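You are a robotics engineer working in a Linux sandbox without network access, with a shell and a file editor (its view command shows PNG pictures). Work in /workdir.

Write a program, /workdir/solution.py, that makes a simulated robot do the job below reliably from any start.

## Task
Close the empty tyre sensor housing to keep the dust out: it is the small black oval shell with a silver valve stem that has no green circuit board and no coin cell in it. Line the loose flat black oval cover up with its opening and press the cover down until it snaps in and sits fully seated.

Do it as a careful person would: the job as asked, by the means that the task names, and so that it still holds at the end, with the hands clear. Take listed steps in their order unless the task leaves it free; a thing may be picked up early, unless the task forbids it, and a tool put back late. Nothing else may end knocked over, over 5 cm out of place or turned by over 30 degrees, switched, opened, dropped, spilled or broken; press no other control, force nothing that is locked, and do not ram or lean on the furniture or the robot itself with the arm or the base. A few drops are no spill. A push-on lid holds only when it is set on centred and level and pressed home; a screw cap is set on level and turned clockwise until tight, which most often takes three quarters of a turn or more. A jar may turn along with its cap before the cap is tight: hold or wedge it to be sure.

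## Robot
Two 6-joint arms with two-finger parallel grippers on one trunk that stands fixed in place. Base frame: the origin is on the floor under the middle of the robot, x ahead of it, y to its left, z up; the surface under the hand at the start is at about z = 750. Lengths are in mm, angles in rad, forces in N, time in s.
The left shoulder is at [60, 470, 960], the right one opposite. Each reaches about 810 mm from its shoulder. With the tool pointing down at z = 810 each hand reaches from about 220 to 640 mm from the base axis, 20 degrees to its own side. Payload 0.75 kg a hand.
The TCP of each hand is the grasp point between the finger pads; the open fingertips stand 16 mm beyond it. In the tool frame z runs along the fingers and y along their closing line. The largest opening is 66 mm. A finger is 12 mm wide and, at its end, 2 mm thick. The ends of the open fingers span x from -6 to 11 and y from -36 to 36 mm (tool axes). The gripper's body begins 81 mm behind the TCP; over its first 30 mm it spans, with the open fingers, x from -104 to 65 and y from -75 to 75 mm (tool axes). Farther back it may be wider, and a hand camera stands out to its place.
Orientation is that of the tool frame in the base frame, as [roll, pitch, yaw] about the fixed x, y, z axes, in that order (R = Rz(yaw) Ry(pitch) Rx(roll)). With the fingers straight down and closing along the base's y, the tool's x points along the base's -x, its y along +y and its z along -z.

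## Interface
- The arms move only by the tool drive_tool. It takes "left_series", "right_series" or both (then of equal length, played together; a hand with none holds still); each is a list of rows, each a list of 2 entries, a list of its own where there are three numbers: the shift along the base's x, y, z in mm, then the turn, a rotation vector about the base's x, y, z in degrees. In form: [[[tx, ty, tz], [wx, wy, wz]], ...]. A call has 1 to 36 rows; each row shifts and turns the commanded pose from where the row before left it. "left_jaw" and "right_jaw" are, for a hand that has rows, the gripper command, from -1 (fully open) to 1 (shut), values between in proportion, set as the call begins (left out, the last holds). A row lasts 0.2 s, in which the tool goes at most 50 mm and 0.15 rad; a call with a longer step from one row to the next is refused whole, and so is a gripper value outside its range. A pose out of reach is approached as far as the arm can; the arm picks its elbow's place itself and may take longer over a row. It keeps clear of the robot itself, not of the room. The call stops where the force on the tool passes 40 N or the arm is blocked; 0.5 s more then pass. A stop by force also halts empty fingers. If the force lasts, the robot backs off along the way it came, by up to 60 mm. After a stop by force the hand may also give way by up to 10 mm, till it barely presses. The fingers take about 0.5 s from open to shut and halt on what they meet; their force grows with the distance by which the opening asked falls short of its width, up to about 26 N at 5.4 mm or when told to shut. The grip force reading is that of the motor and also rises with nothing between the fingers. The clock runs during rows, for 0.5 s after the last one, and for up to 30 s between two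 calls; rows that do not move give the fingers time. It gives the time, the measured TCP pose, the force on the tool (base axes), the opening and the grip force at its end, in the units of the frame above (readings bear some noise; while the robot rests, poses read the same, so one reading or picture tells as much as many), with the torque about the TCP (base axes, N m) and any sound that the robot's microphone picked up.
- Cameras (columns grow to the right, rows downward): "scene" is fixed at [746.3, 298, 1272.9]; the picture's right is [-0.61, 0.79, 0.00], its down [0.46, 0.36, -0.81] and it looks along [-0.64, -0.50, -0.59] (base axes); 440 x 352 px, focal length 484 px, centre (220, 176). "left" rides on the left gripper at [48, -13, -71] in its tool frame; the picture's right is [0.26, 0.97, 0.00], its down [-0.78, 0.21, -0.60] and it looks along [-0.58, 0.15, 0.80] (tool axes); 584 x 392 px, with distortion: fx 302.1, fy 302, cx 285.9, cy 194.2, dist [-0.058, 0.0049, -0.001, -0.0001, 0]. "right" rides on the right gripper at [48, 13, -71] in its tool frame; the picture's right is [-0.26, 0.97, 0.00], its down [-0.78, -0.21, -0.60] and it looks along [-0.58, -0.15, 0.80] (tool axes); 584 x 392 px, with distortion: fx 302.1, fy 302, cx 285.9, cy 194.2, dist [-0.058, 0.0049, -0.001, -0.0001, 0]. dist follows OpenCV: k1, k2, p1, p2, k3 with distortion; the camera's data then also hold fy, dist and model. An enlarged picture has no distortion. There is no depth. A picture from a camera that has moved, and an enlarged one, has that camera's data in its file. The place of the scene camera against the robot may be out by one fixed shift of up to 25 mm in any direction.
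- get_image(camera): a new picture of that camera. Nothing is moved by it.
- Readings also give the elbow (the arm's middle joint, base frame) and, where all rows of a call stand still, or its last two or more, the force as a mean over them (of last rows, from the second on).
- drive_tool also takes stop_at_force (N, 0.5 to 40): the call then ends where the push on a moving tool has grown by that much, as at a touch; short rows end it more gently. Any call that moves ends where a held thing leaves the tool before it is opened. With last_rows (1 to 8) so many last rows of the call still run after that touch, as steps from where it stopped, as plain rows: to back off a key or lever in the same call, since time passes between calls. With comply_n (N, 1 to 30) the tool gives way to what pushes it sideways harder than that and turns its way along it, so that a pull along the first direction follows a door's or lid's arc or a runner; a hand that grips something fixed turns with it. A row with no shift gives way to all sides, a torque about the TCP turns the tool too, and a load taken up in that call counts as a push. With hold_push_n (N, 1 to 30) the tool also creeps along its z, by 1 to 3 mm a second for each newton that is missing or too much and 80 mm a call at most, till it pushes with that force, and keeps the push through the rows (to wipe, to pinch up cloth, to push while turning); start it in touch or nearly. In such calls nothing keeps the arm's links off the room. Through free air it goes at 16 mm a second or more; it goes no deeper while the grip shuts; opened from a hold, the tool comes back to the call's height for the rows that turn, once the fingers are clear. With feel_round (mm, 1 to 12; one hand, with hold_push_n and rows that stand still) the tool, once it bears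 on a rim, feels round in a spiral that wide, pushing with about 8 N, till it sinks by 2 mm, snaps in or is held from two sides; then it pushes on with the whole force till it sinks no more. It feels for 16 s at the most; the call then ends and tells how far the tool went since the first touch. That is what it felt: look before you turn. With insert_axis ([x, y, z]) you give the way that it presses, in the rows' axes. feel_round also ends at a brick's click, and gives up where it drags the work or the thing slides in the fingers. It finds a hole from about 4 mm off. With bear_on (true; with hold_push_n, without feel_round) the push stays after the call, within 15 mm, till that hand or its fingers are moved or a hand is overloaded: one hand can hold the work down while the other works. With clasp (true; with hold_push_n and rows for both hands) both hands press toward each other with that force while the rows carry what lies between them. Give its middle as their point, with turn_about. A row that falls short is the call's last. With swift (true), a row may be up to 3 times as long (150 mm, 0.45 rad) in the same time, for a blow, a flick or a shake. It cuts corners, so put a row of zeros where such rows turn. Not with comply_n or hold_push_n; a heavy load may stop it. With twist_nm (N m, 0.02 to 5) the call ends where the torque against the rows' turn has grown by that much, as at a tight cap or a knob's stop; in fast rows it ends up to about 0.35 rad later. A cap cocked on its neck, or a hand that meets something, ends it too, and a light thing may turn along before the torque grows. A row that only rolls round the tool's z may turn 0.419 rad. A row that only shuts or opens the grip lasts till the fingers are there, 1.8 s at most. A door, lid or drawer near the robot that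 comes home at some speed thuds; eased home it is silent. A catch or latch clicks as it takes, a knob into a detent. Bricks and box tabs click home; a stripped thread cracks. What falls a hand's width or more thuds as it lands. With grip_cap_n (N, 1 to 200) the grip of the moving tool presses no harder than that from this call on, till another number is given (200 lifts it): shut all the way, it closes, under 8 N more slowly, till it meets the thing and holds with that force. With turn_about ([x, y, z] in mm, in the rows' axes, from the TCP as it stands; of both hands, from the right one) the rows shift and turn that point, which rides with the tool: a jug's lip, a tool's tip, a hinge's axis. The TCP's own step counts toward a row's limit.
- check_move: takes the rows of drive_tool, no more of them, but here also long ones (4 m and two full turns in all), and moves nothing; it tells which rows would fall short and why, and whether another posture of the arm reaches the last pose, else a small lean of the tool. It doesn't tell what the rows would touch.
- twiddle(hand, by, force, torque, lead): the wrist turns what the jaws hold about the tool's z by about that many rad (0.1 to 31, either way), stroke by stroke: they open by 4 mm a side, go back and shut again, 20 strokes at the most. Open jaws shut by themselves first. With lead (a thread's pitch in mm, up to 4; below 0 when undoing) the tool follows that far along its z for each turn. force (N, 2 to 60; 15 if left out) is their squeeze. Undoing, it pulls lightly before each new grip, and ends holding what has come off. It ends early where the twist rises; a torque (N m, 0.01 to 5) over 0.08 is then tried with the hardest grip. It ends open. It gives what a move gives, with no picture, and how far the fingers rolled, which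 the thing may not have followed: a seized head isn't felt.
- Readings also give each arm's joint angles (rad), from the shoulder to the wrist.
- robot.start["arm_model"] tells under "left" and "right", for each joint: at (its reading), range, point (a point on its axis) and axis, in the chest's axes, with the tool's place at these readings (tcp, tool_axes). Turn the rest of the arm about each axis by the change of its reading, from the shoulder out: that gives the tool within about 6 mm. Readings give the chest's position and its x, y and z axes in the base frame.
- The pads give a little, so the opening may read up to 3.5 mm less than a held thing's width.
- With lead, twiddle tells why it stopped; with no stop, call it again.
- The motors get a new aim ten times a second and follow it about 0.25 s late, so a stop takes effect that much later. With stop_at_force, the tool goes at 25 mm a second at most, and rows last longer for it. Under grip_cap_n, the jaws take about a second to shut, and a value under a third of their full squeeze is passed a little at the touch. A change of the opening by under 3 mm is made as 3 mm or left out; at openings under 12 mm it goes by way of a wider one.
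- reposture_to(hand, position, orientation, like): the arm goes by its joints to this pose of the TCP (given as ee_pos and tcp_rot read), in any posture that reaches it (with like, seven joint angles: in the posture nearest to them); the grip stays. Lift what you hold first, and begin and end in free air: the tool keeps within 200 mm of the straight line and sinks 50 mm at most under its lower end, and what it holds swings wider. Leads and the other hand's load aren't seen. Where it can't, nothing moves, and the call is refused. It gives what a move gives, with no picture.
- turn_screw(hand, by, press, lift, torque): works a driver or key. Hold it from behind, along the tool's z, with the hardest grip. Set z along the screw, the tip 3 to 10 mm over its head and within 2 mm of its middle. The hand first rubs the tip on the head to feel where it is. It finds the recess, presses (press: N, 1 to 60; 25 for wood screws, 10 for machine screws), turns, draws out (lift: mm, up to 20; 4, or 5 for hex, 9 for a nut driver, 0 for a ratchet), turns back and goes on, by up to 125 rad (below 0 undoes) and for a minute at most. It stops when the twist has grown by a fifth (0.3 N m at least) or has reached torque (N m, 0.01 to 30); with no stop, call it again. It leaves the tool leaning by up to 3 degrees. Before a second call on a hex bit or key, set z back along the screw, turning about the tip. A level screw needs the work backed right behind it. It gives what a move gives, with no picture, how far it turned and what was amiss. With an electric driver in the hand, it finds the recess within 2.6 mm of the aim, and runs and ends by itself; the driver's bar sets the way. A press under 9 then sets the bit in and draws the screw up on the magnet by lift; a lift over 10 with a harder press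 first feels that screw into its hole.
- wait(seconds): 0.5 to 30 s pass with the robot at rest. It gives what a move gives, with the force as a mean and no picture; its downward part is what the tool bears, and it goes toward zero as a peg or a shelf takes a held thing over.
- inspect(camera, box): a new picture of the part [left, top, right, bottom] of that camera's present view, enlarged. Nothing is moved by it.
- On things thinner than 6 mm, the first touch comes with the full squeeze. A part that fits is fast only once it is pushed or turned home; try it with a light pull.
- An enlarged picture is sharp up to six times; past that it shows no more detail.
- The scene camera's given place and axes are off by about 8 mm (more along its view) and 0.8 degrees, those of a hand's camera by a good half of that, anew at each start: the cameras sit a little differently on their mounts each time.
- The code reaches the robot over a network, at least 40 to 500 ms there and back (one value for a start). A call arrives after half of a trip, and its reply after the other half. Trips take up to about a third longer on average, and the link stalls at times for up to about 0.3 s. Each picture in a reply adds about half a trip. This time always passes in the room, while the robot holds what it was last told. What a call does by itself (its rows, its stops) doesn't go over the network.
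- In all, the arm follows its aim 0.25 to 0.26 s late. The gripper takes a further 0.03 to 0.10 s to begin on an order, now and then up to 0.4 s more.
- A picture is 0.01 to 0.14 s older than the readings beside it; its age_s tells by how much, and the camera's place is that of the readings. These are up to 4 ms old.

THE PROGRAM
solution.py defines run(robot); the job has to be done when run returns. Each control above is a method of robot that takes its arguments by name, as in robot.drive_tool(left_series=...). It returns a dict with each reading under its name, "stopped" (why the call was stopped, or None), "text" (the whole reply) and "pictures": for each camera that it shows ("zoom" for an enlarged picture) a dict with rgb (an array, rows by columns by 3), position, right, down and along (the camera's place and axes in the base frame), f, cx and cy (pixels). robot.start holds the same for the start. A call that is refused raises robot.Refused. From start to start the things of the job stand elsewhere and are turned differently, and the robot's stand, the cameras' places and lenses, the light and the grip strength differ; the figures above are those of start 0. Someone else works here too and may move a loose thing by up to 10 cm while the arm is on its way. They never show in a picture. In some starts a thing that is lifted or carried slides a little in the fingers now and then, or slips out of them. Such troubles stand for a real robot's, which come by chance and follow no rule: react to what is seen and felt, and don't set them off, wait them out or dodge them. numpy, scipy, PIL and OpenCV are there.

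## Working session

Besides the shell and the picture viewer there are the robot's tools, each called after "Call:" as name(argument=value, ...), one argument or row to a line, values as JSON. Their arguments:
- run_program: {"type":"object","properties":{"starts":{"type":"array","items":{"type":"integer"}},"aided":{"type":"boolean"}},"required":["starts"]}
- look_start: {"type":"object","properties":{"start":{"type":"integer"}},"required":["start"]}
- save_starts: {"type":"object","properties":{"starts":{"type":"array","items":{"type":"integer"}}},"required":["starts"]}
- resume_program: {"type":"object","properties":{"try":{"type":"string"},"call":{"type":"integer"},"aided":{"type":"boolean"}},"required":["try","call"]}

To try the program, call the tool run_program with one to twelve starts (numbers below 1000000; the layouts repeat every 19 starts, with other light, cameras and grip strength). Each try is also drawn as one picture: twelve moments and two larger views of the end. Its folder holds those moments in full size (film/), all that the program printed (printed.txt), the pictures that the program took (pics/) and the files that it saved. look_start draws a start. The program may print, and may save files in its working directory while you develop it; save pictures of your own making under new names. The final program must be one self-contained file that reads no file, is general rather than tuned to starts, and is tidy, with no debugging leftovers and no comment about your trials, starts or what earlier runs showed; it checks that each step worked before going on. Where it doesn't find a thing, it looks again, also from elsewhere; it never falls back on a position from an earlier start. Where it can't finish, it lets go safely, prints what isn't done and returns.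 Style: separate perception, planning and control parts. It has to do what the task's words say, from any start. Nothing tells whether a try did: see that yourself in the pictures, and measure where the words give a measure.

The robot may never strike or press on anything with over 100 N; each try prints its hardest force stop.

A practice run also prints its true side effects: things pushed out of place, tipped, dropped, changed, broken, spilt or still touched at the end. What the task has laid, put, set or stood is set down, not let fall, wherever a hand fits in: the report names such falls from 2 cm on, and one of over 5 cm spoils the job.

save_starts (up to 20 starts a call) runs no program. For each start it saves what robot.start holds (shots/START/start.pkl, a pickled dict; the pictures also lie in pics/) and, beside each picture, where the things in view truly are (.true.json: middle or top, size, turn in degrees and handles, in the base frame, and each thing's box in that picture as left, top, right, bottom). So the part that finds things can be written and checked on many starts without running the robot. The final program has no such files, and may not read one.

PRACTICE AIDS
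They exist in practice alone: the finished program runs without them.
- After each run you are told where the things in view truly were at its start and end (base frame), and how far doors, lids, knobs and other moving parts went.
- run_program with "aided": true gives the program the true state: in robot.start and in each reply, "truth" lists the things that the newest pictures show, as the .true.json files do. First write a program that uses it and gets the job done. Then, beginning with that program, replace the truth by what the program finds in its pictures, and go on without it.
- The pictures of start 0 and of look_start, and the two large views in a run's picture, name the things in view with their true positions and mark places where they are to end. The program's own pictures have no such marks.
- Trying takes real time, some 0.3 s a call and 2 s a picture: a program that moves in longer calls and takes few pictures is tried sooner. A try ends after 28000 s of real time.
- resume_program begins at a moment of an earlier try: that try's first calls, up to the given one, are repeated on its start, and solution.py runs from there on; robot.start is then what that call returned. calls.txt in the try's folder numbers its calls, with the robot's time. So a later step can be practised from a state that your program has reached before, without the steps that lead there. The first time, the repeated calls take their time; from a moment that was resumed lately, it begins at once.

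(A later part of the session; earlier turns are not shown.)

View /workdir/v/st0.png

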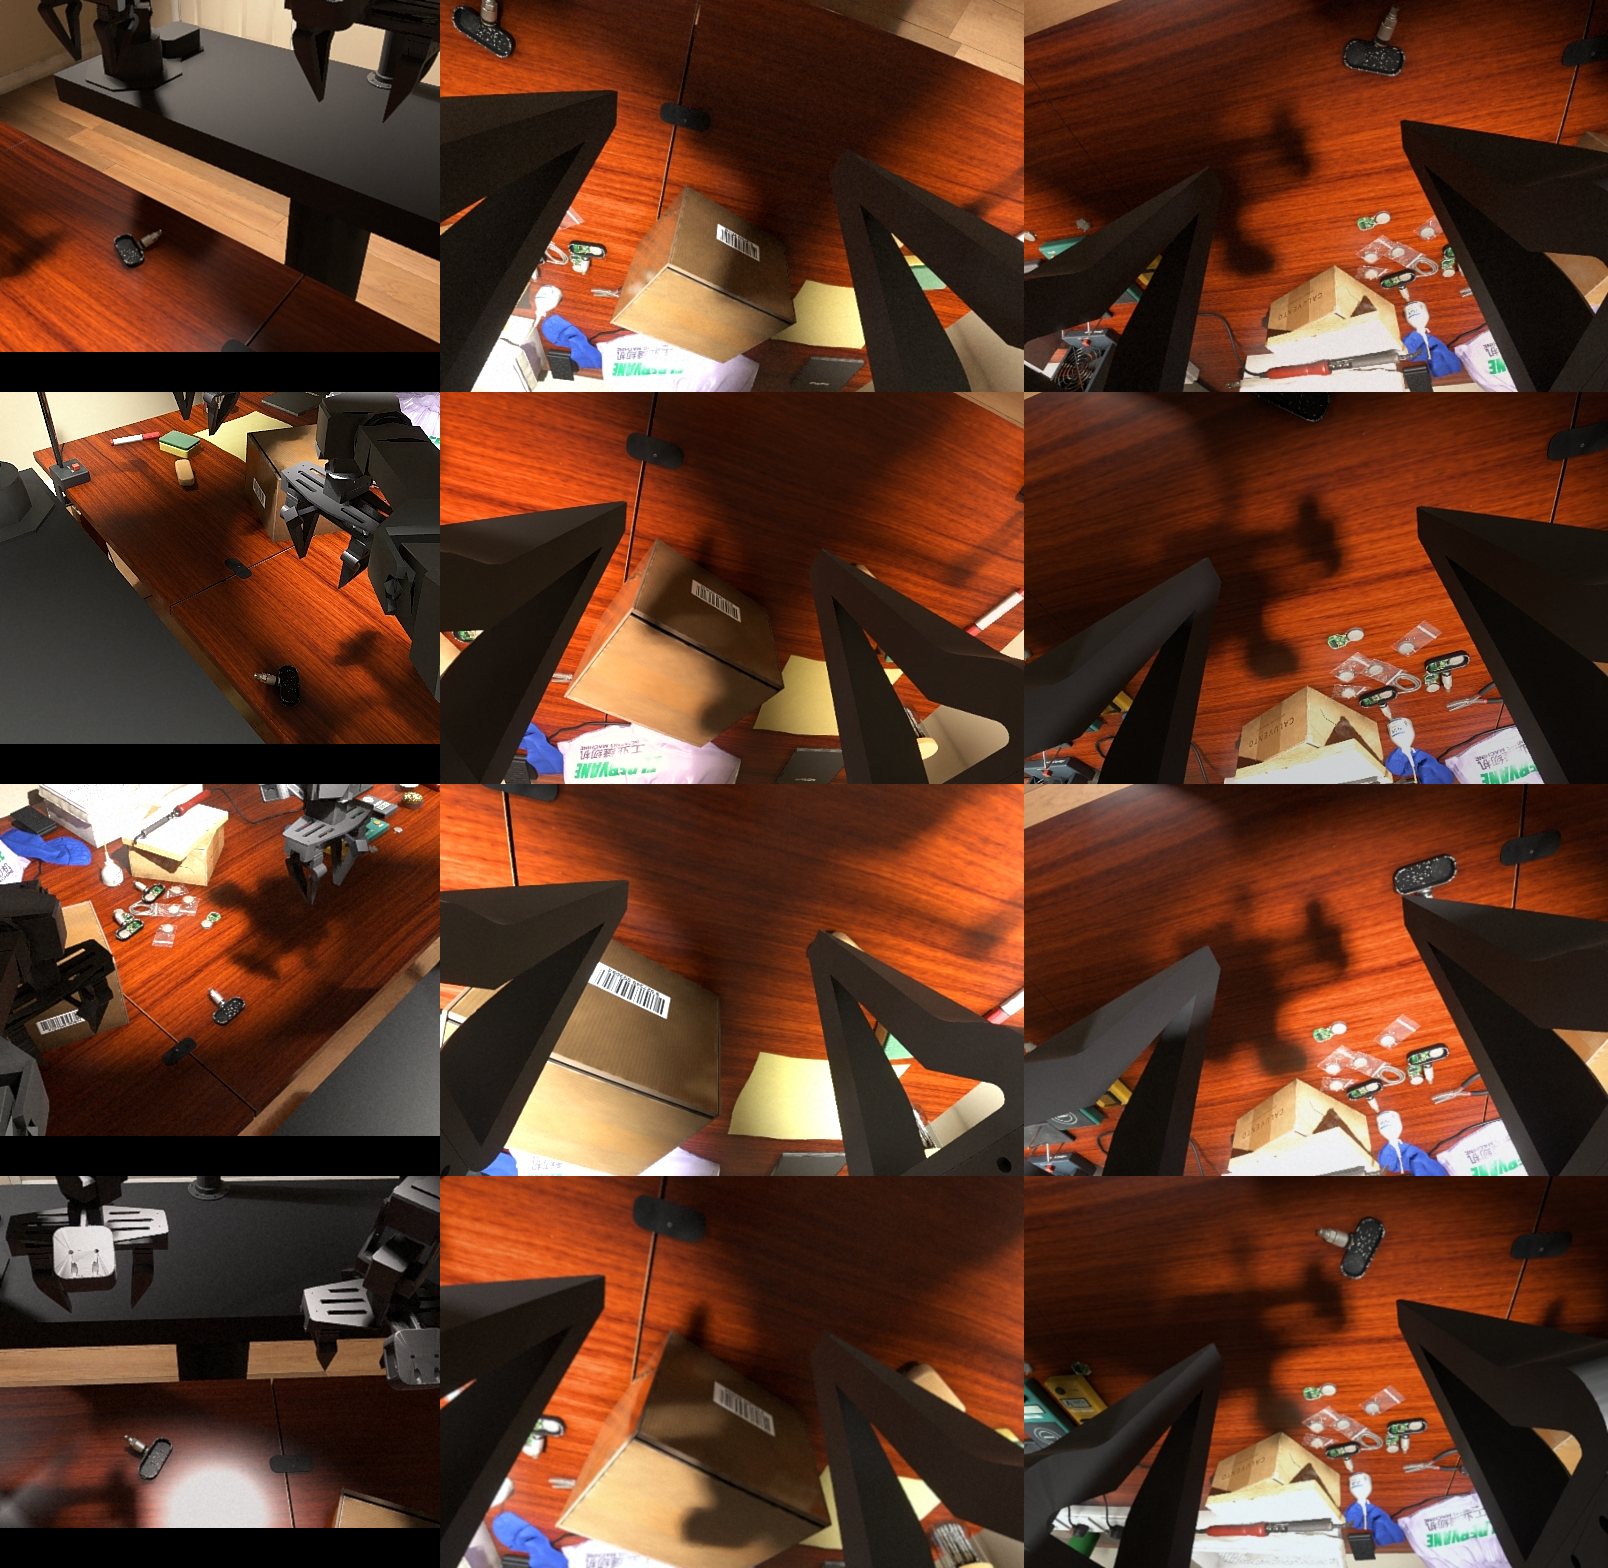

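View /workdir/v/st4.png

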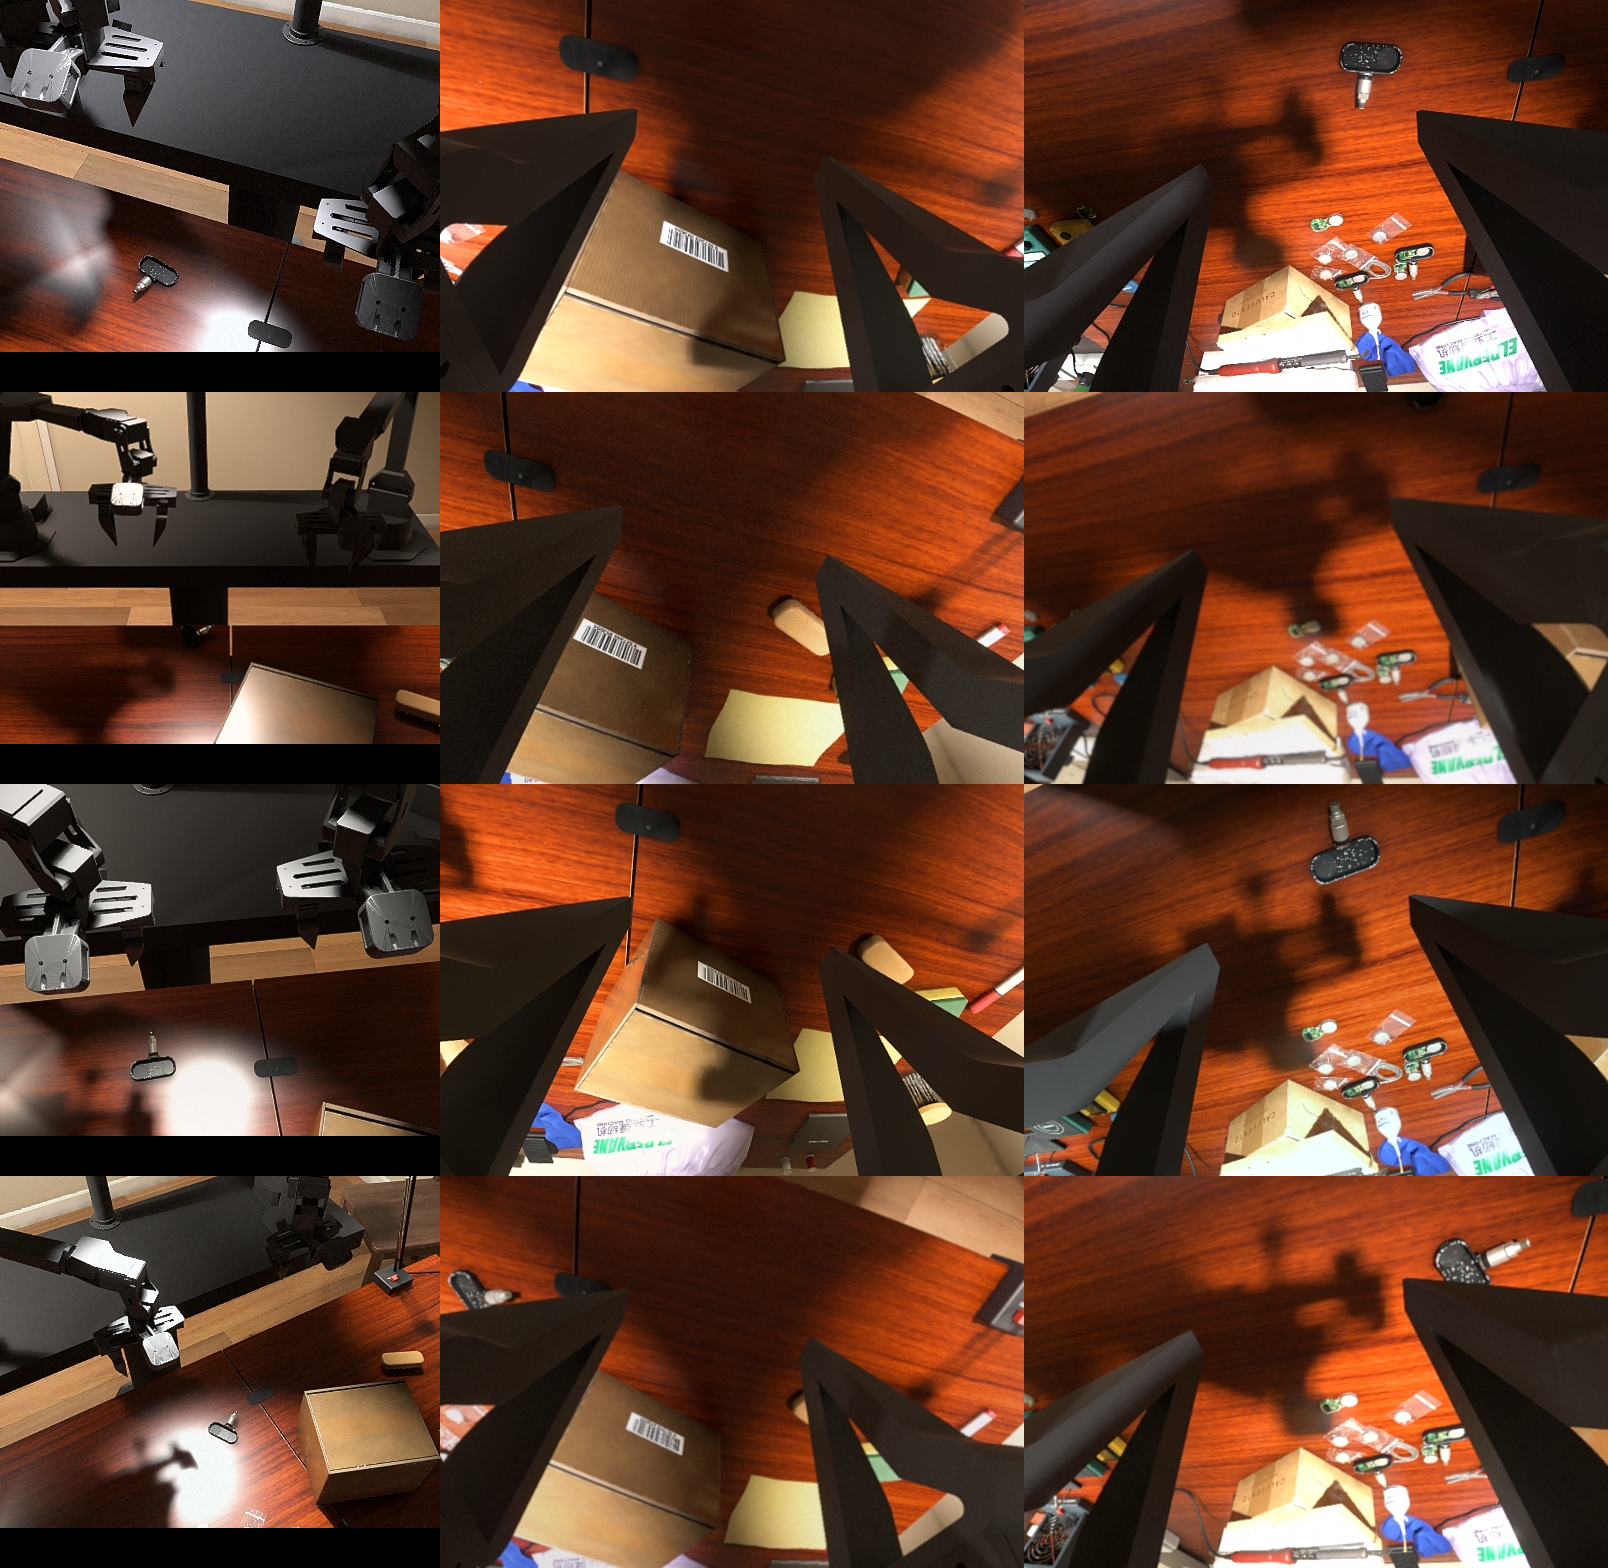

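```bash
cd /workdir; cat > lib0.py <<'EOF'
import numpy as np, pickle, cv2
from scipy.spatial.transform import Rotation as Rot
np.set_printoptions(precision=2,suppress=True,linewidth=150)
DOWN=np.array([[-1.,0,0],[0,1,0],[0,0,-1]])
def Rz(d): return Rot.from_euler('z',d,degrees=True).as_matrix()
def Ry(d): return Rot.from_euler('y',d,degrees=True).as_matrix()
def Rx(d): return Rot.from_euler('x',d,degrees=True).as_matrix()
class Rig:
    def __init__(s,robot):
        s.r=robot; s.last=robot.start; s.log=[]
    def pose(s,h):
        return np.array(s.last[h+'_ee_pos'],float),Rot.from_euler('xyz',s.last[h+'_tcp_rot']).as_matrix()
    def call(s,name,**k):
        r=getattr(s.r,name)(**k)
        if 'left_ee_pos' in r: s.last=r
        s.log.append((name,k,r)); return r
    def rows(s,d,w,step=40,ang=7.5):
        n=int(max(1,np.ceil(np.linalg.norm(d)/step),np.ceil(np.linalg.norm(w)/ang)))
        return [[list(map(float,np.array(d)/n)),list(map(float,np.array(w)/n))]]*n
    def rel(s,h,d,w=(0,0,0),step=40,jaw=None,still=0,**k):
        rows=s.rows(d,w,step)+[[[0,0,0],[0,0,0]]]*still
        k[h+'_series']=rows
        if jaw is not None:k[h+'_jaw']=jaw
        r=s.call('drive_tool',**k)
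        p,R=s.pose(h)
        print('rel',h,np.array(d,float),np.array(w,float),'->',p,Rot.from_matrix(R@DOWN.T).as_rotvec(degrees=True),'F',r[h+'_wrist_force'],'op',r[h+'_opening'],r[h+'_gripper_force'],r['stopped'],'t',r['time'])
        return r
    def goto(s,h,p,R,n=1,**k):
        for i in range(n):
            p0,R0=s.pose(h)
            r=s.rel(h,np.array(p)-p0,Rot.from_matrix(R@R0.T).as_rotvec(degrees=True),**k)
        return r
    def save(s): pickle.dump(s.log,open('log.pkl','wb'))
def project(pic,P):
    d=np.atleast_2d(P)-pic['position']
    x=d@pic['right']/(d@pic['along']);y=d@pic['down']/(d@pic['along'])
    if 'dist' in pic:
        r2=x*x+y*y;k=1+pic['dist'][0]*r2+pic['dist'][1]*r2*r2;x=x*k;y=y*k
    return np.c_[x*pic['f']+pic['cx'],y*pic['f']+pic['cy']]
def truth(r,name):
    for t in r.get('truth',[]):
        if t['name']==name:return t
EOF
cat lib0.py > solution.py; cat >> solution.py <<'EOF'
def run(robot):
    g=Rig(robot)
    print(type(robot.start['truth']), str(robot.start['truth'])[:300])
    H=np.array([390,-135,760.]);C=np.array([450,100,752.])
    def look(h,P,yaw,dist,tilt,w=110):
        R=Rz(yaw)@Ry(tilt)@DOWN
        s=1 if h=='left' else -1
        cam=np.array([48,-13*s,-71.]);al=np.array([-.58,.15*s,.80])
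        g.goto(h,P-R@(cam+al*dist),R,n=2)
        r=g.call('get_image',camera=h)
        pic=r['pictures'][h];u,v=project(pic,P)[0]
        r=g.call('inspect',camera=h,box=[int(u-w),int(v-w*.75),int(u+w),int(v+w*.75)])
        print(r['text']); print({k:(v if k!='rgb' else v.shape) for k,v in r['pictures']['zoom'].items()})
    look('right',H,0,150,0)
    print(g.log[0][2]['text'],g.log[0][2].keys(),g.log[0][2]['pictures'].keys())
    print(g.log[2][2]['text'],g.log[2][2].keys())
    look('right',H,0,150,35)
    look('right',H,60,140,0)
    look('right',H,60,170,-20)
    g.goto('right',[350,-250,950],DOWN)
    look('left',C,0,150,0)
    look('left',C,0,150,35)
    look('left',C,-60,150,-15)
    g.save()
EOF
```

```text
(no output)
```

Call:
run_program(
  starts=[0],
  aided=true,
)

```text
start 0: the program ran to its end; ended at 23 s after 29 calls; force stops 0; side effects: none; picture: runs/002_start0/film.png
truly, at the start (base frame, mm): empty sensor housing middle [390.0, -135.0, 763.0], turned 67.0 degrees; valve nut middle [380.0, -127.0, 764.0], turned to 0.0 degrees (shut 0.0, open 720.0); sensor cover middle [450.0, 100.0, 751.0], turned -90.0 degrees; spares box lid middle [670.0, 176.0, 898.0], turned to -0.0 degrees (shut 0.0, open 150.0); old coin cell middle [650.0, -156.0, 753.0], turned -77.0 degrees; sensor board middle [656.0, -180.0, 753.0], turned -77.0 degrees; spares box middle [672.0, 185.0, 825.0], turned -21.0 degrees; zip bag flap middle [676.0, -56.0, 752.0], turned to -0.0 degrees (shut 0.0, open 120.0); zip bag middle [687.0, -70.0, 753.0], turned -90.0 degrees; new coin cell middle [699.0, -84.0, 753.0], turned 28.0 degrees; zip bag flap middle [716.0, -157.0, 752.0], turned to -0.0 degrees (shut 0.0, open 120.0)
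truly, at the end (base frame, mm): empty sensor housing middle [390.0, -135.0, 763.0], turned 67.0 degrees; sensor cover middle [450.0, 100.0, 751.0], turned -90.0 degrees; valve nut middle [380.0, -127.0, 764.0], turned to 0.0 degrees (shut 0.0, open 720.0); spares box middle [672.0, 186.0, 825.0], turned -22.0 degrees; zip bag flap middle [676.0, -56.0, 752.0], turned to -0.0 degrees (shut 0.0, open 120.0); zip bag middle [687.0, -70.0, 753.0], turned -90.0 degrees; new coin cell middle [699.0, -84.0, 753.0], turned 28.0 degrees; sensor board middle [656.0, -180.0, 753.0], turned -77.0 degrees; old coin cell middle [650.0, -156.0, 753.0], turned -77.0 degrees; open tyre sensor middle [766.0, -23.0, 763.0], turned -83.0 degrees; valve nut middle [780.0, -27.0, 765.0], turned to 0.0 degrees (shut 0.0, open 720.0); bare sensor board middle [572.0, -547.0, 753.0], turned -95.0 degrees; new coin cell middle [734.0, -137.0, 755.0], turned -65.0 degrees; zip bag flap middle [716.0, -157.0, 752.0], turned to -0.0 degrees (shut 0.0, open 120.0); zip bag middle [749.0, -123.0, 755.0], turned -90.0 degrees; zip bag flap middle [760.0, -111.0, 755.0], turned to -0.0 degrees (shut 0.0, open 120.0)
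truly, parts that move: valve nut turns from 0 (shut) to 720 (open) degrees: 0 at the start, 0 to 0 on the way, 0 at the end; spares box lid turns from 0 (shut) to 150 (open) degrees: -0 at the start, -0 to -0 on the way, -0 at the end; zip bag flap turns from 0 (shut) to 120 (open) degrees: -0 at the start, -0 to -0 on the way, -0 at the end; zip bag flap turns from 0 (shut) to 120 (open) degrees: -0 at the start, -0 to -0 on the way, -0 at the end; zip bag flap turns from 0 (shut) to 120 (open) degrees: -0 at the start, -0 to -0 on the way, -0 at the end; valve nut turns from 0 (shut) to 720 (open) degrees: 0 at the start, 0 to 0 on the way, 0 at the end; valve nut turns from 0 (shut) to 720 (open) degrees: 0 at the start, 0 to 0 on the way, 0 at the end; zip bag flap turns from 0 (shut) to 120 (open) degrees: -0 at the start, -0 to -0 on the way, -0 at the end
0.6 ]), 'along': array([ 0.42,  0.43, -0.8 ]), 'f': 707.6, 'cx': 289.3, 'cy': 194.6, 'age_s': 0.046, 'rgb': (391, 584, 3)}
rel right [-22.72 -29.08   3.37] [17.46 -9.99 -0.59] -> [ 343.4 -186.7  808.5] [ 10.55 -18.7   59.32] F [10.4, 10.4, -7.5] op 65.9 0.0 None t 10.2
rel right [ 0.88 -2.48 -4.73] [-0.35  0.42  0.05] -> [ 345.  -189.1  808.8] [ 10.48 -18.95  59.22] F [1.5, 2.9, -4.4] op 65.9 0.1 None t 10.9
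2.34 times; it has an f, cx and cy of its own
{'position': array([ 298. , -243.1,  858.8]), 'right': array([-0.72,  0.69,  0.08]), 'down': array([0.43, 0.34, 0.83]), 'along': array([ 0.55,  0.63, -0.54]), 'f': 707.9, 'cx': 289.3, 'cy': 221.0, 'age_s': 0.043, 'rgb': (391, 584, 3)}
rel right [  5.  -60.9 141.2] [-10.48  18.95 -59.22] -> [ 351.5 -250.5  943.3] [-1.93  0.62  0.33] F [0.7, 0.7, -8.0] op 65.9 0.0 None t 13.6
rel left [  84.8  -47.8 -254. ] [-0.61 -0.4   0.04] -> [404.4  95.  804.2] [-0.09 -0.11 -0.21] F [-11.0, 11.9, 2.5] op 65.9 0.1 None t 15.6
rel left [ 6.6 -4.5 -3.2] [0.09 0.11 0.21] -> [413.   89.7 799.8] [-0.32 -0.29  0.09] F [-12.9, 13.9, 1.7] op 65.9 0.0 None t 16.4
2.34 times; it has an f, cx and cy of its own
{'position': array([364.4,  77.5, 871.2]), 'right': array([-0.26,  0.97, -0.01]), 'down': array([0.77, 0.21, 0.6 ]), 'along': array([ 0.58,  0.15, -0.8 ]), 'f': 707.6, 'cx': 291.6, 'cy': 201.8, 'age_s': 0.041, 'rgb': (391, 584, 3)}
rel left [33.16  0.8  14.71] [ 0.28 35.29 -0.19] -> [439.2  88.2 810.4] [-0.39 25.78  0.39] F [-15.4, 12.3, 2.9] op 65.9 0.2 None t 18.1
rel left [6.96 2.3  4.11] [ 0.25  9.22 -0.48] -> [439.2  87.9 812.5] [-0.55 26.01  0.16] F [0.8, -1.6, 3.9] op 65.9 0.1 None t 19.0
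2.34 times; it has an f, cx and cy of its own
{'position': array([426.4,  76.4, 897.4]), 'right': array([-0.23,  0.97,  0.11]), 'down': array([0.96, 0.21, 0.19]), 'along': array([ 0.17,  0.15, -0.97]), 'f': 707.6, 'cx': 284.4, 'cy': 201.8, 'age_s': 0.037, 'rgb': (391, 584, 3)}
rel left [-22.6   50.96 -23.26] [-20.92 -37.44 -57.41] -> [410.7 144.3 771.3] [ -7.09 -10.31 -59.27] F [11.7, -10.7, -7.9] op 65.9 0.0 None t 21.7
rel left [ 5.9  -5.44 17.94] [-2.17 -2.4  -0.37] -> [416.6 139.9 788.5] [ -8.21 -14.05 -60.04] F [13.2, -10.4, -6.3] op 65.9 0.1 None t 22.5
2.34 times; it has an f, cx and cy of its own
{'position': array([373.1, 190.8, 844.6]), 'right': array([ 0.72,  0.69, -0.07]), 'down': array([ 0.47, -0.41,  0.78]), 'along': array([ 0.51, -0.59, -0.62]), 'f': 707.6, 'cx': 298.9, 'cy': 192.3, 'age_s': 0.032, 'rgb': (391, 584, 3)}
```

```bash
cd /workdir; ls -R runs/002_start0 | head -80; cat runs/002_start0/printed.txt | cut -c1-400 | head -100; cat runs/002_start0/calls.txt | cut -c1-200 | head
```

```text
runs/002_start0:
calls.txt
film
film.png
log.pkl
pics
printed.txt
solution.py

runs/002_start0/film:
00_0s.png
01_0s.png
02_5s.png
03_5s.png
04_11s.png
05_11s.png
06_16s.png
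07_16s.png
08_22s.png
09_22s.png
10_23s.png
11_23s.png

runs/002_start0/pics:
000_left.json
000_left.png
000_right.json
000_right.png
000_scene.json
000_scene.png
003_right.json
003_right.png
004_zoom.json
004_zoom.png
008_right.json
008_right.png
009_zoom.json
009_zoom.png
012_right.json
012_right.png
013_zoom.json
013_zoom.png
017_right.json
017_right.png
018_zoom.json
018_zoom.png
023_left.json
023_left.png
024_zoom.json
024_zoom.png
027_left.json
027_left.png
028_zoom.json
028_zoom.png
032_left.json
032_left.png
033_zoom.json
033_zoom.png
<class 'list'> [{'name': 'empty sensor housing', 'centre': [390.0, -135.0, 763.0], 'size': [68.0, 69.0, 26.0], 'yaw': 67.0, 'tilt': 0, 'foot_top_z': [750.0, 776.0]}, {'name': 'valve nut', 'centre': [380.0, -127.0, 764.0], 'moves': 'turns', 'axis': [0.85, -0.41, -0.34], 'pivot': [394.0, -133.0, 759.0], 'now': 0.0, 
rel right [ -16.2   74.9 -224.8] [ 0.44 -0.29 -0.09] -> [ 350.7 -128.5  816.3] [ 0.21 -0.4  -0.21] F [-0.5, -0.1, 4.2] op 65.9 0.0 None t 1.8
rel right [ 0.3  3.  -7.3] [-0.21  0.4   0.21] -> [ 348.3 -127.8  804.8] [-0.21  0.17  0.32] F [-9.7, -11.7, 3.3] op 65.9 0.0 None t 2.5
2.34 times; it has an f, cx and cy of its own
{'position': array([ 299.9, -114.9,  875.6]), 'right': array([ 0.25,  0.97, -0.  ]), 'down': array([ 0.78, -0.2 ,  0.6 ]), 'along': array([ 0.58, -0.15, -0.8 ]), 'f': 706.4, 'cx': 274.7, 'cy': 173.1, 'age_s': 0.044, 'rgb': (391, 584, 3)}
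time: 1.8
left_ee_pos: [326.0, 138.3, 1054.7]
left_tcp_rot: [3.131, -0.007, 3.141]
left_wrist_force: [-4.2, 4.6, -4.1]
left_ft_torque: [-0.21, -0.17, 0.03]
left_opening: 65.9
left_gripper_force: 0.0
left_joint angles: [0.895, 0.237, 0.0, 1.279, 0.0, 1.639, 0.894]
left_elbow: [140.1, 369.9, 1238.0]
right_ee_pos: [350.7, -128.5, 816.3]
right_tcp_rot: [3.138, 0.007, 3.138]
right_wrist_force: [-0.5, -0.1, 4.2]
right_ft_torque: [-0.19, 0.25, -0.02]
right_opening: 65.9
right_gripper_force: 0.0
right_joint angles: [0.867, 0.527, 0.0, 1.66, -0.003, 0.948, 0.871]
right_elbow: [191.1, -315.9, 1189.1]
right joints allow a turn about the tool's z of: [2.094, -3.84]
chest position: [0.2, -0.1, 960.0]
chest axes: [[1.0, 0.0, 0.0], [0.0, 1.0, 0.0], [0.0, 0.0, 1.0]] dict_keys(['stopped', 'text', 'time', 'left_ee_pos', 'left_tcp_rot', 'left_wrist_force', 'left_ft_torque', 'left_opening', 'left_gripper_force', 'left_joint angles', 'left_elbow', 'right_ee_pos', 'right_tcp_rot', 'right_wrist_force', 'right_ft_torque', 'right_opening', 'right_gripper_force', 'right_joint angles', 'right_elbow', "right
taken dict_keys(['stopped', 'text', 'taken', 'truth', 'pictures'])
rel right [37.86  2.3  17.71] [ 0.1  34.83 -0.37] -> [ 385.8 -122.3  820. ] [-0.1  34.32 -0.75] F [-18.2, -14.3, 2.0] op 65.9 0.0 None t 4.4
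rel right [ 0.36 -3.2   2.51] [0.32 0.68 0.68] -> [ 386.7 -125.5  822.2] [ 0.06 35.47 -0.1 ] F [-20.8, -15.9, 2.1] op 65.9 0.1 None t 5.2
2.34 times; it has an f, cx and cy of its own
{'position': array([ 388.5, -112.4,  909.2]), 'right': array([ 0.21,  0.97, -0.15]), 'down': array([ 0.98, -0.21,  0.04]), 'along': array([ 0.01, -0.15, -0.99]), 'f': 707.6, 'cx': 291.7, 'cy': 192.3, 'age_s': 0.041, 'rgb': (391, 584, 3)}
rel right [-20.23 -34.25 -21.2 ] [ 18.49 -32.16  58.1 ] -> [ 366.  -161.2  790.3] [ 0.01  2.57 59.93] F [12.3, 11.7, -6.1] op 65.9 0.0 None t 7.9
rel right [ 0.47  1.45 10.7 ] [ 1.22 -2.13  0.06] -> [ 367.  -160.1  800.4] [-0.04  0.12 60.6 ] F [12.7, 11.5, -5.9] op 65.9 0.0 None t 8.7
2.34 times; it has an f, cx and cy of its own
{'position': array([ 331.7, -195.9,  872.5]), 'right': array([-0.72,  0.7 , -0.  ]), 'down': array([0.56, 0.58, 0.6 ]), 'along': array([ 0.42,  0.43, -0.8 ]), 'f': 707.6, 'cx': 289.3, 'cy': 194.6, 'age_s': 0.046, 'rgb': (391, 584, 3)}
rel right [-22.72 -29.08   3.37] [17.46 -9.99 -0.59] -> [ 343.4 -186.7  808.5] [ 10.55 -18.7   59.32] F [10.4, 10.4, -7.5] op 65.9 0.0 None t 10.2
rel right [ 0.88 -2.48 -4.73] [-0.35  0.42  0.05] -> [ 345.  -189.1  808.8] [ 10.48 -18.95  59.22] F [1.5, 2.9, -4.4] op 65.9 0.1 None t 10.9
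2.34 times; it has an f, cx and cy of its own
{'position': array([ 298. , -243.1,  858.8]), 'right': array([-0.72,  0.69,  0.08]), 'down': array([0.43, 0.34, 0.83]), 'along': array([ 0.55,  0.63, -0.54]), 'f': 707.9, 'cx': 289.3, 'cy': 221.0, 'age_s': 0.043, 'rgb': (391, 584, 3)}
rel right [  5.  -60.9 141.2] [-10.48  18.95 -59.22] -> [ 351.5 -250.5  943.3] [-1.93  0.62  0.33] F [0.7, 0.7, -8.0] op 65.9 0.0 None t 13.6
rel left [  84.8  -47.8 -254. ] [-0.61 -0.4   0.04] -> [404.4  95.  804.2] [-0.09 -0.11 -0.21] F [-11.0, 11.9, 2.5] op 65.9 0.1 None t 15.6
rel left [ 6.6 -4.5 -3.2] [0.09 0.11 0.21] -> [413.   89.7 799.8] [-0.32 -0.29  0.09] F [-12.9, 13.9, 1.7] op 65.9 0.0 None t 16.4
2.34 times; it has an f, cx and cy of its own
{'position': array([364.4,  77.5, 871.2]), 'right': array([-0.26,  0.97, -0.01]), 'down': array([0.77, 0.21, 0.6 ]), 'along': array([ 0.58,  0.15, -0.8 ]), 'f': 707.6, 'cx': 291.6, 'cy': 201.8, 'age_s': 0.041, 'rgb': (391, 584, 3)}
rel left [33.16  0.8  14.71] [ 0.28 35.29 -0.19] -> [439.2  88.2 810.4] [-0.39 25.78  0.39] F [-15.4, 12.3, 2.9] op 65.9 0.2 None t 18.1
rel left [6.96 2.3  4.11] [ 0.25  9.22 -0.48] -> [439.2  87.9 812.5] [-0.55 26.01  0.16] F [0.8, -1.6, 3.9] op 65.9 0.1 None t 19.0
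2.34 times; it has an f, cx and cy of its own
{'position': array([426.4,  76.4, 897.4]), 'right': array([-0.23,  0.97,  0.11]), 'down': array([0.96, 0.21, 0.19]), 'along': array([ 0.17,  0.15, -0.97]), 'f': 707.6, 'cx': 284.4, 'cy': 201.8, 'age_s': 0.037, 'rgb': (391, 584, 3)}
rel left [-22.6   50.96 -23.26] [-20.92 -37.44 -57.41] -> [410.7 144.3 771.3] [ -7.09 -10.31 -59.27] F [11.7, -10.7, -7.9] op 65.9 0.0 None t 21.7
rel left [ 5.9  -5.44 17.94] [-2.17 -2.4  -0.37] -> [416.6 139.9 788.5] [ -8.21 -14.05 -60.04] F [13.2, -10.4, -6.3] op 65.9 0.1 None t 22.5
2.34 times; it has an f, cx and cy of its own
{'position': array([373.1, 190.8, 844.6]), 'right': array([ 0.72,  0.69, -0.07]), 'down': array([ 0.47, -0.41,  0.78]), 'along': array([ 0.51, -0.59, -0.62]), 'f': 707.6, 'cx': 298.9, 'cy': 192.3, 'age_s': 0.032, 'rgb': (391, 584, 3)}
1 1.8 s drive_tool
2 2.5 s drive_tool
3 2.8 s get_image
4 2.8 s inspect
5 4.4 s drive_tool
6 5.2 s drive_tool
7 5.2 s get_image
8 5.3 s inspect
9 7.9 s drive_tool
10 8.7 s drive_tool
```

View /workdir/runs/002_start0/film.png

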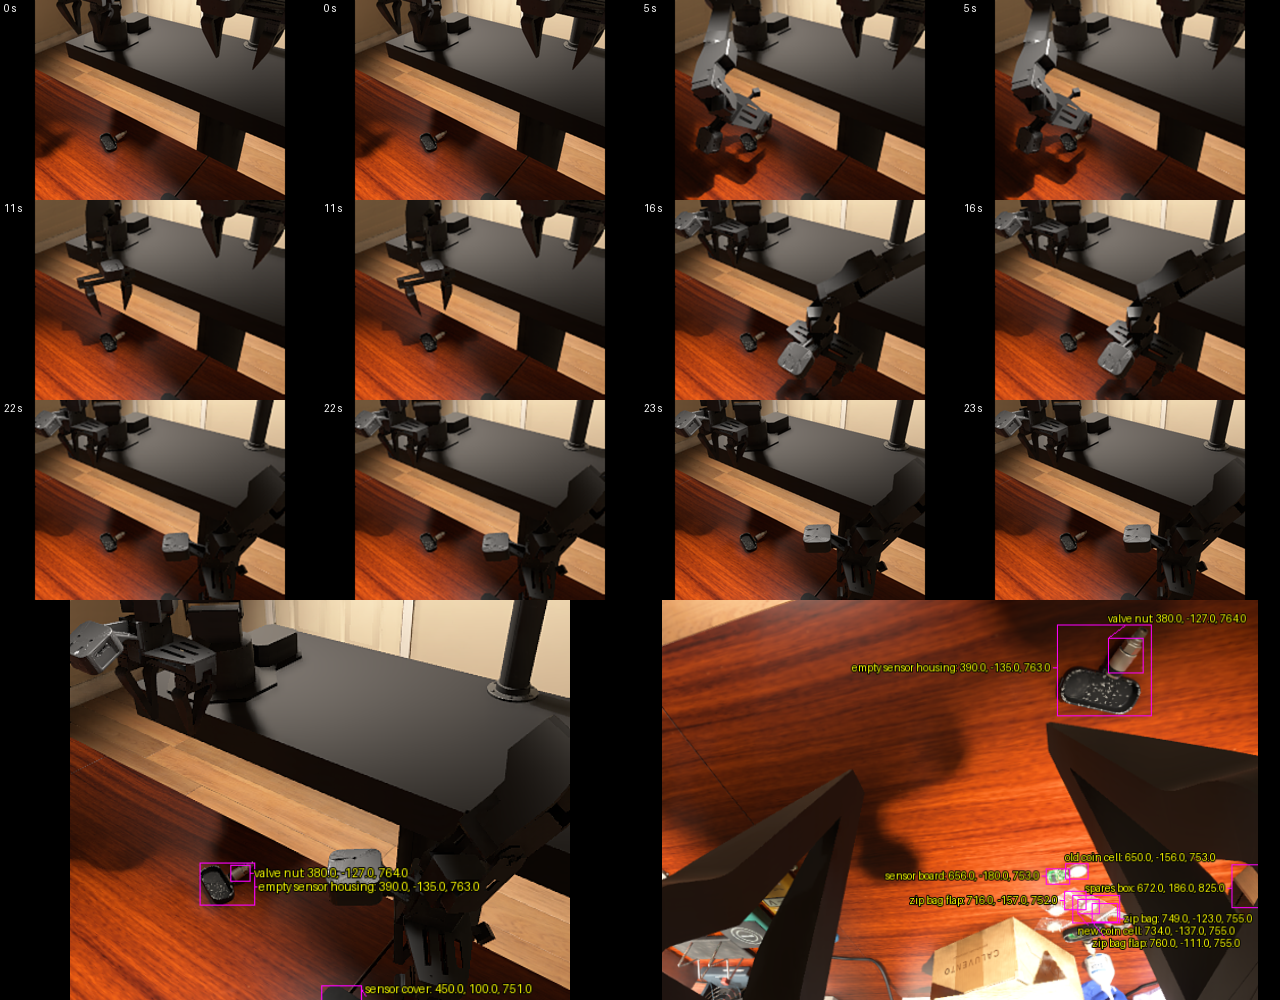

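```bash
cd /workdir; cat > mont.py <<'EOF'
import sys,cv2,numpy as np
def mont(ims,out,cols=3,scale=1.0,gamma=1.0):
    ims=[cv2.imread(i) if isinstance(i,str) else i for i in ims]
    h=max(i.shape[0] for i in ims);w=max(i.shape[1] for i in ims)
    ims=[cv2.copyMakeBorder(i,0,h-i.shape[0]+2,0,w-i.shape[1]+2,0) for i in ims]
    while len(ims)%cols: ims.append(ims[0]*0)
    m=np.vstack([np.hstack(ims[i:i+cols]) for i in range(0,len(ims),cols)])
    if gamma!=1: m=(255*(m/255.)**gamma).astype(np.uint8)
    if scale!=1: m=cv2.resize(m,None,fx=scale,fy=scale,interpolation=cv2.INTER_AREA if scale<1 else cv2.INTER_CUBIC)
    cv2.imwrite(out,m)
if __name__=='__main__':
    mont(sys.argv[5:],sys.argv[1],int(sys.argv[2]),float(sys.argv[3]),float(sys.argv[4]))
EOF
P=runs/002_start0/pics; python3 mont.py v/a.png 3 1 0.6 $P/003_right.png $P/*zoom.png $P/023_left.png
```

```text
(no output)
```

View /workdir/v/a.png

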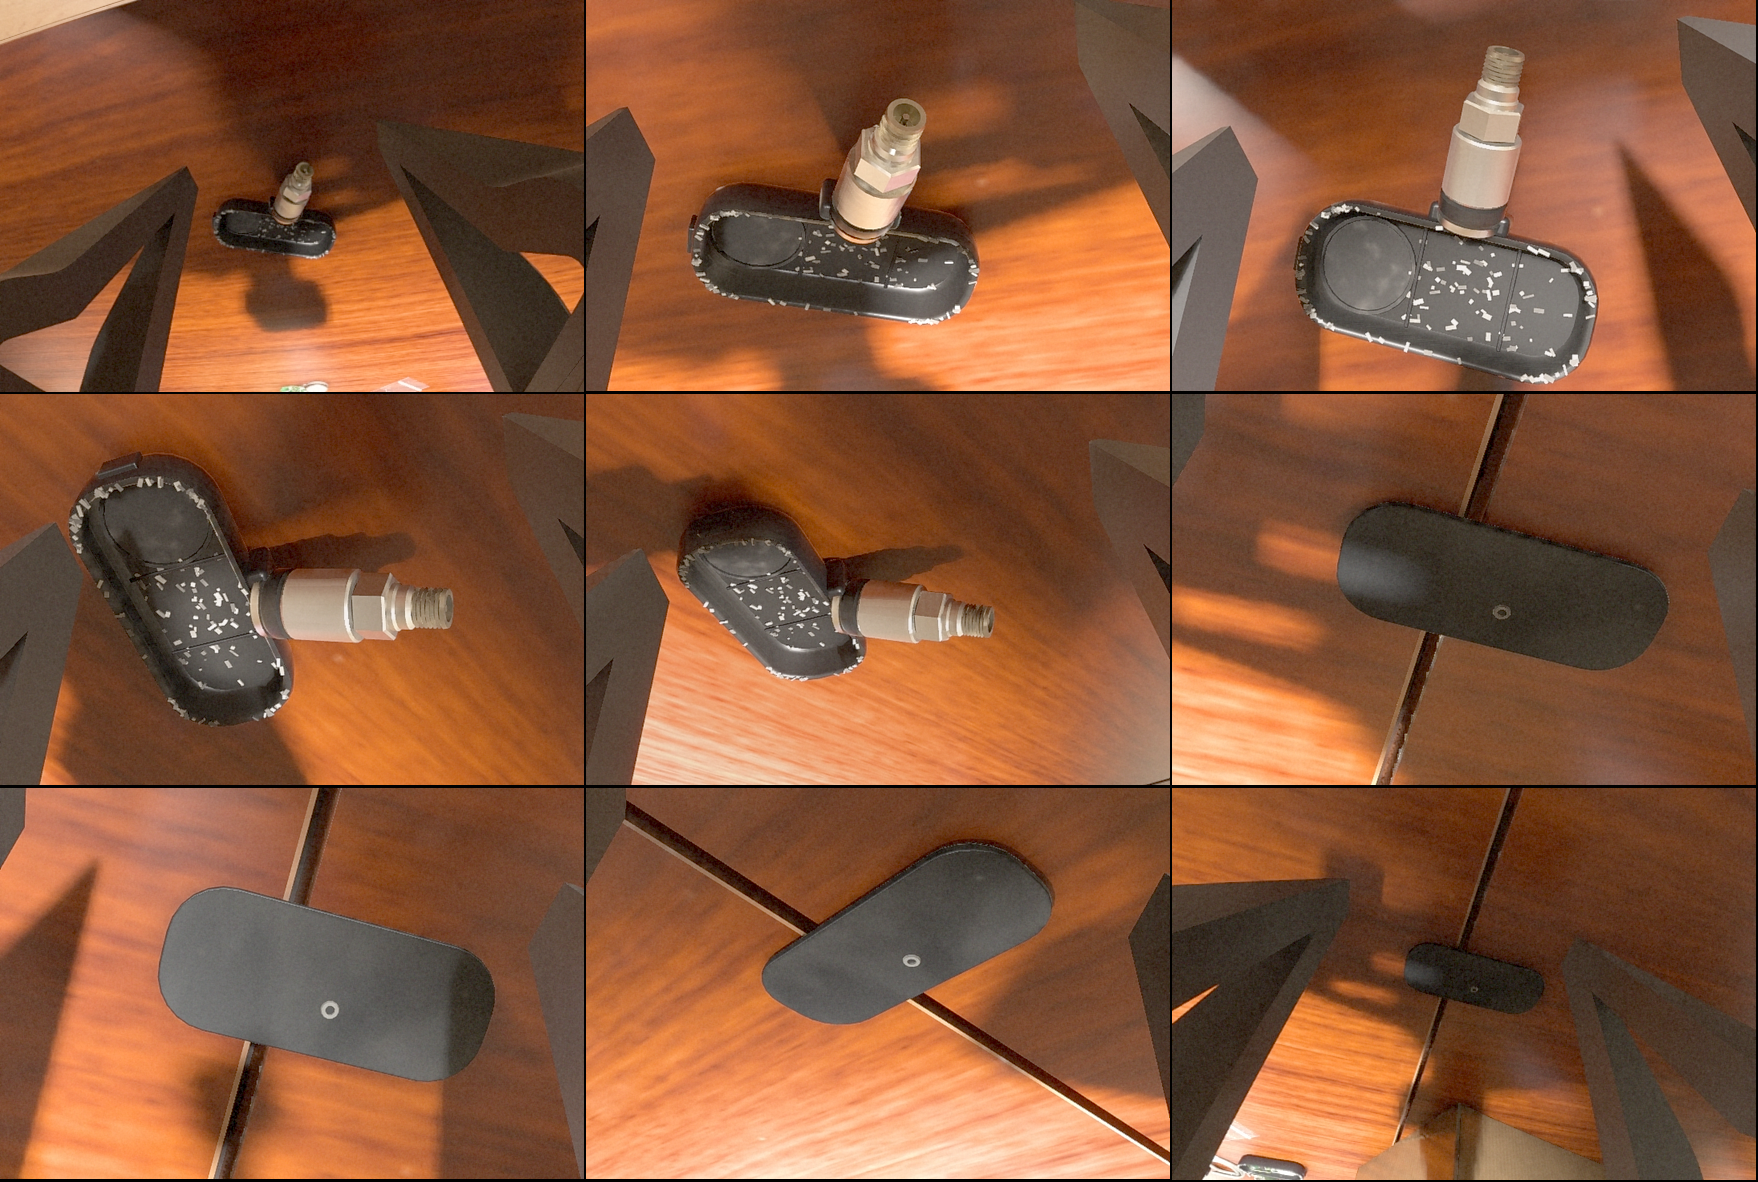

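```bash
cd /workdir; cat lib0.py > solution.py; cat >> solution.py <<'EOF'
def run(robot):
    g=Rig(robot)
    h='left'
    C=np.array([400,100,752.])
    def snap(P,w=110):
        r=g.call('get_image',camera=h)
        pic=r['pictures'][h];u,v=project(pic,P)[0]
        u=np.clip(u,w,584-w);v=np.clip(v,w*.67,392-w*.67)
        r=g.call('inspect',camera=h,box=[int(u-w),int(v-w*.67),int(u+w),int(v+w*.67)])
    R=Rz(-90)@DOWN
    g.goto(h,[400,115,900],R,still=3)
    g.goto(h,[400,115,800],R,still=3)
    g.rel(h,[0,0,0],still=3)
    g.rel(h,[0,0,0],still=10)
    snap(C)
    for ax in range(3):
        for sg in [1]*6+[-1]*9+[1]*3:
            d=np.zeros(3);d[ax]=sg*1.0
            g.rel(h,d,still=2)
            g.call('inspect',camera=h,box=[180,40,420,200])
    for j in [-1,-0.5,0,0.5,1]:
        g.rel(h,[0,0,0],jaw=j,still=4)
        g.call('get_image',camera=h)
    g.save()
EOF
```

```text
(no output)
```

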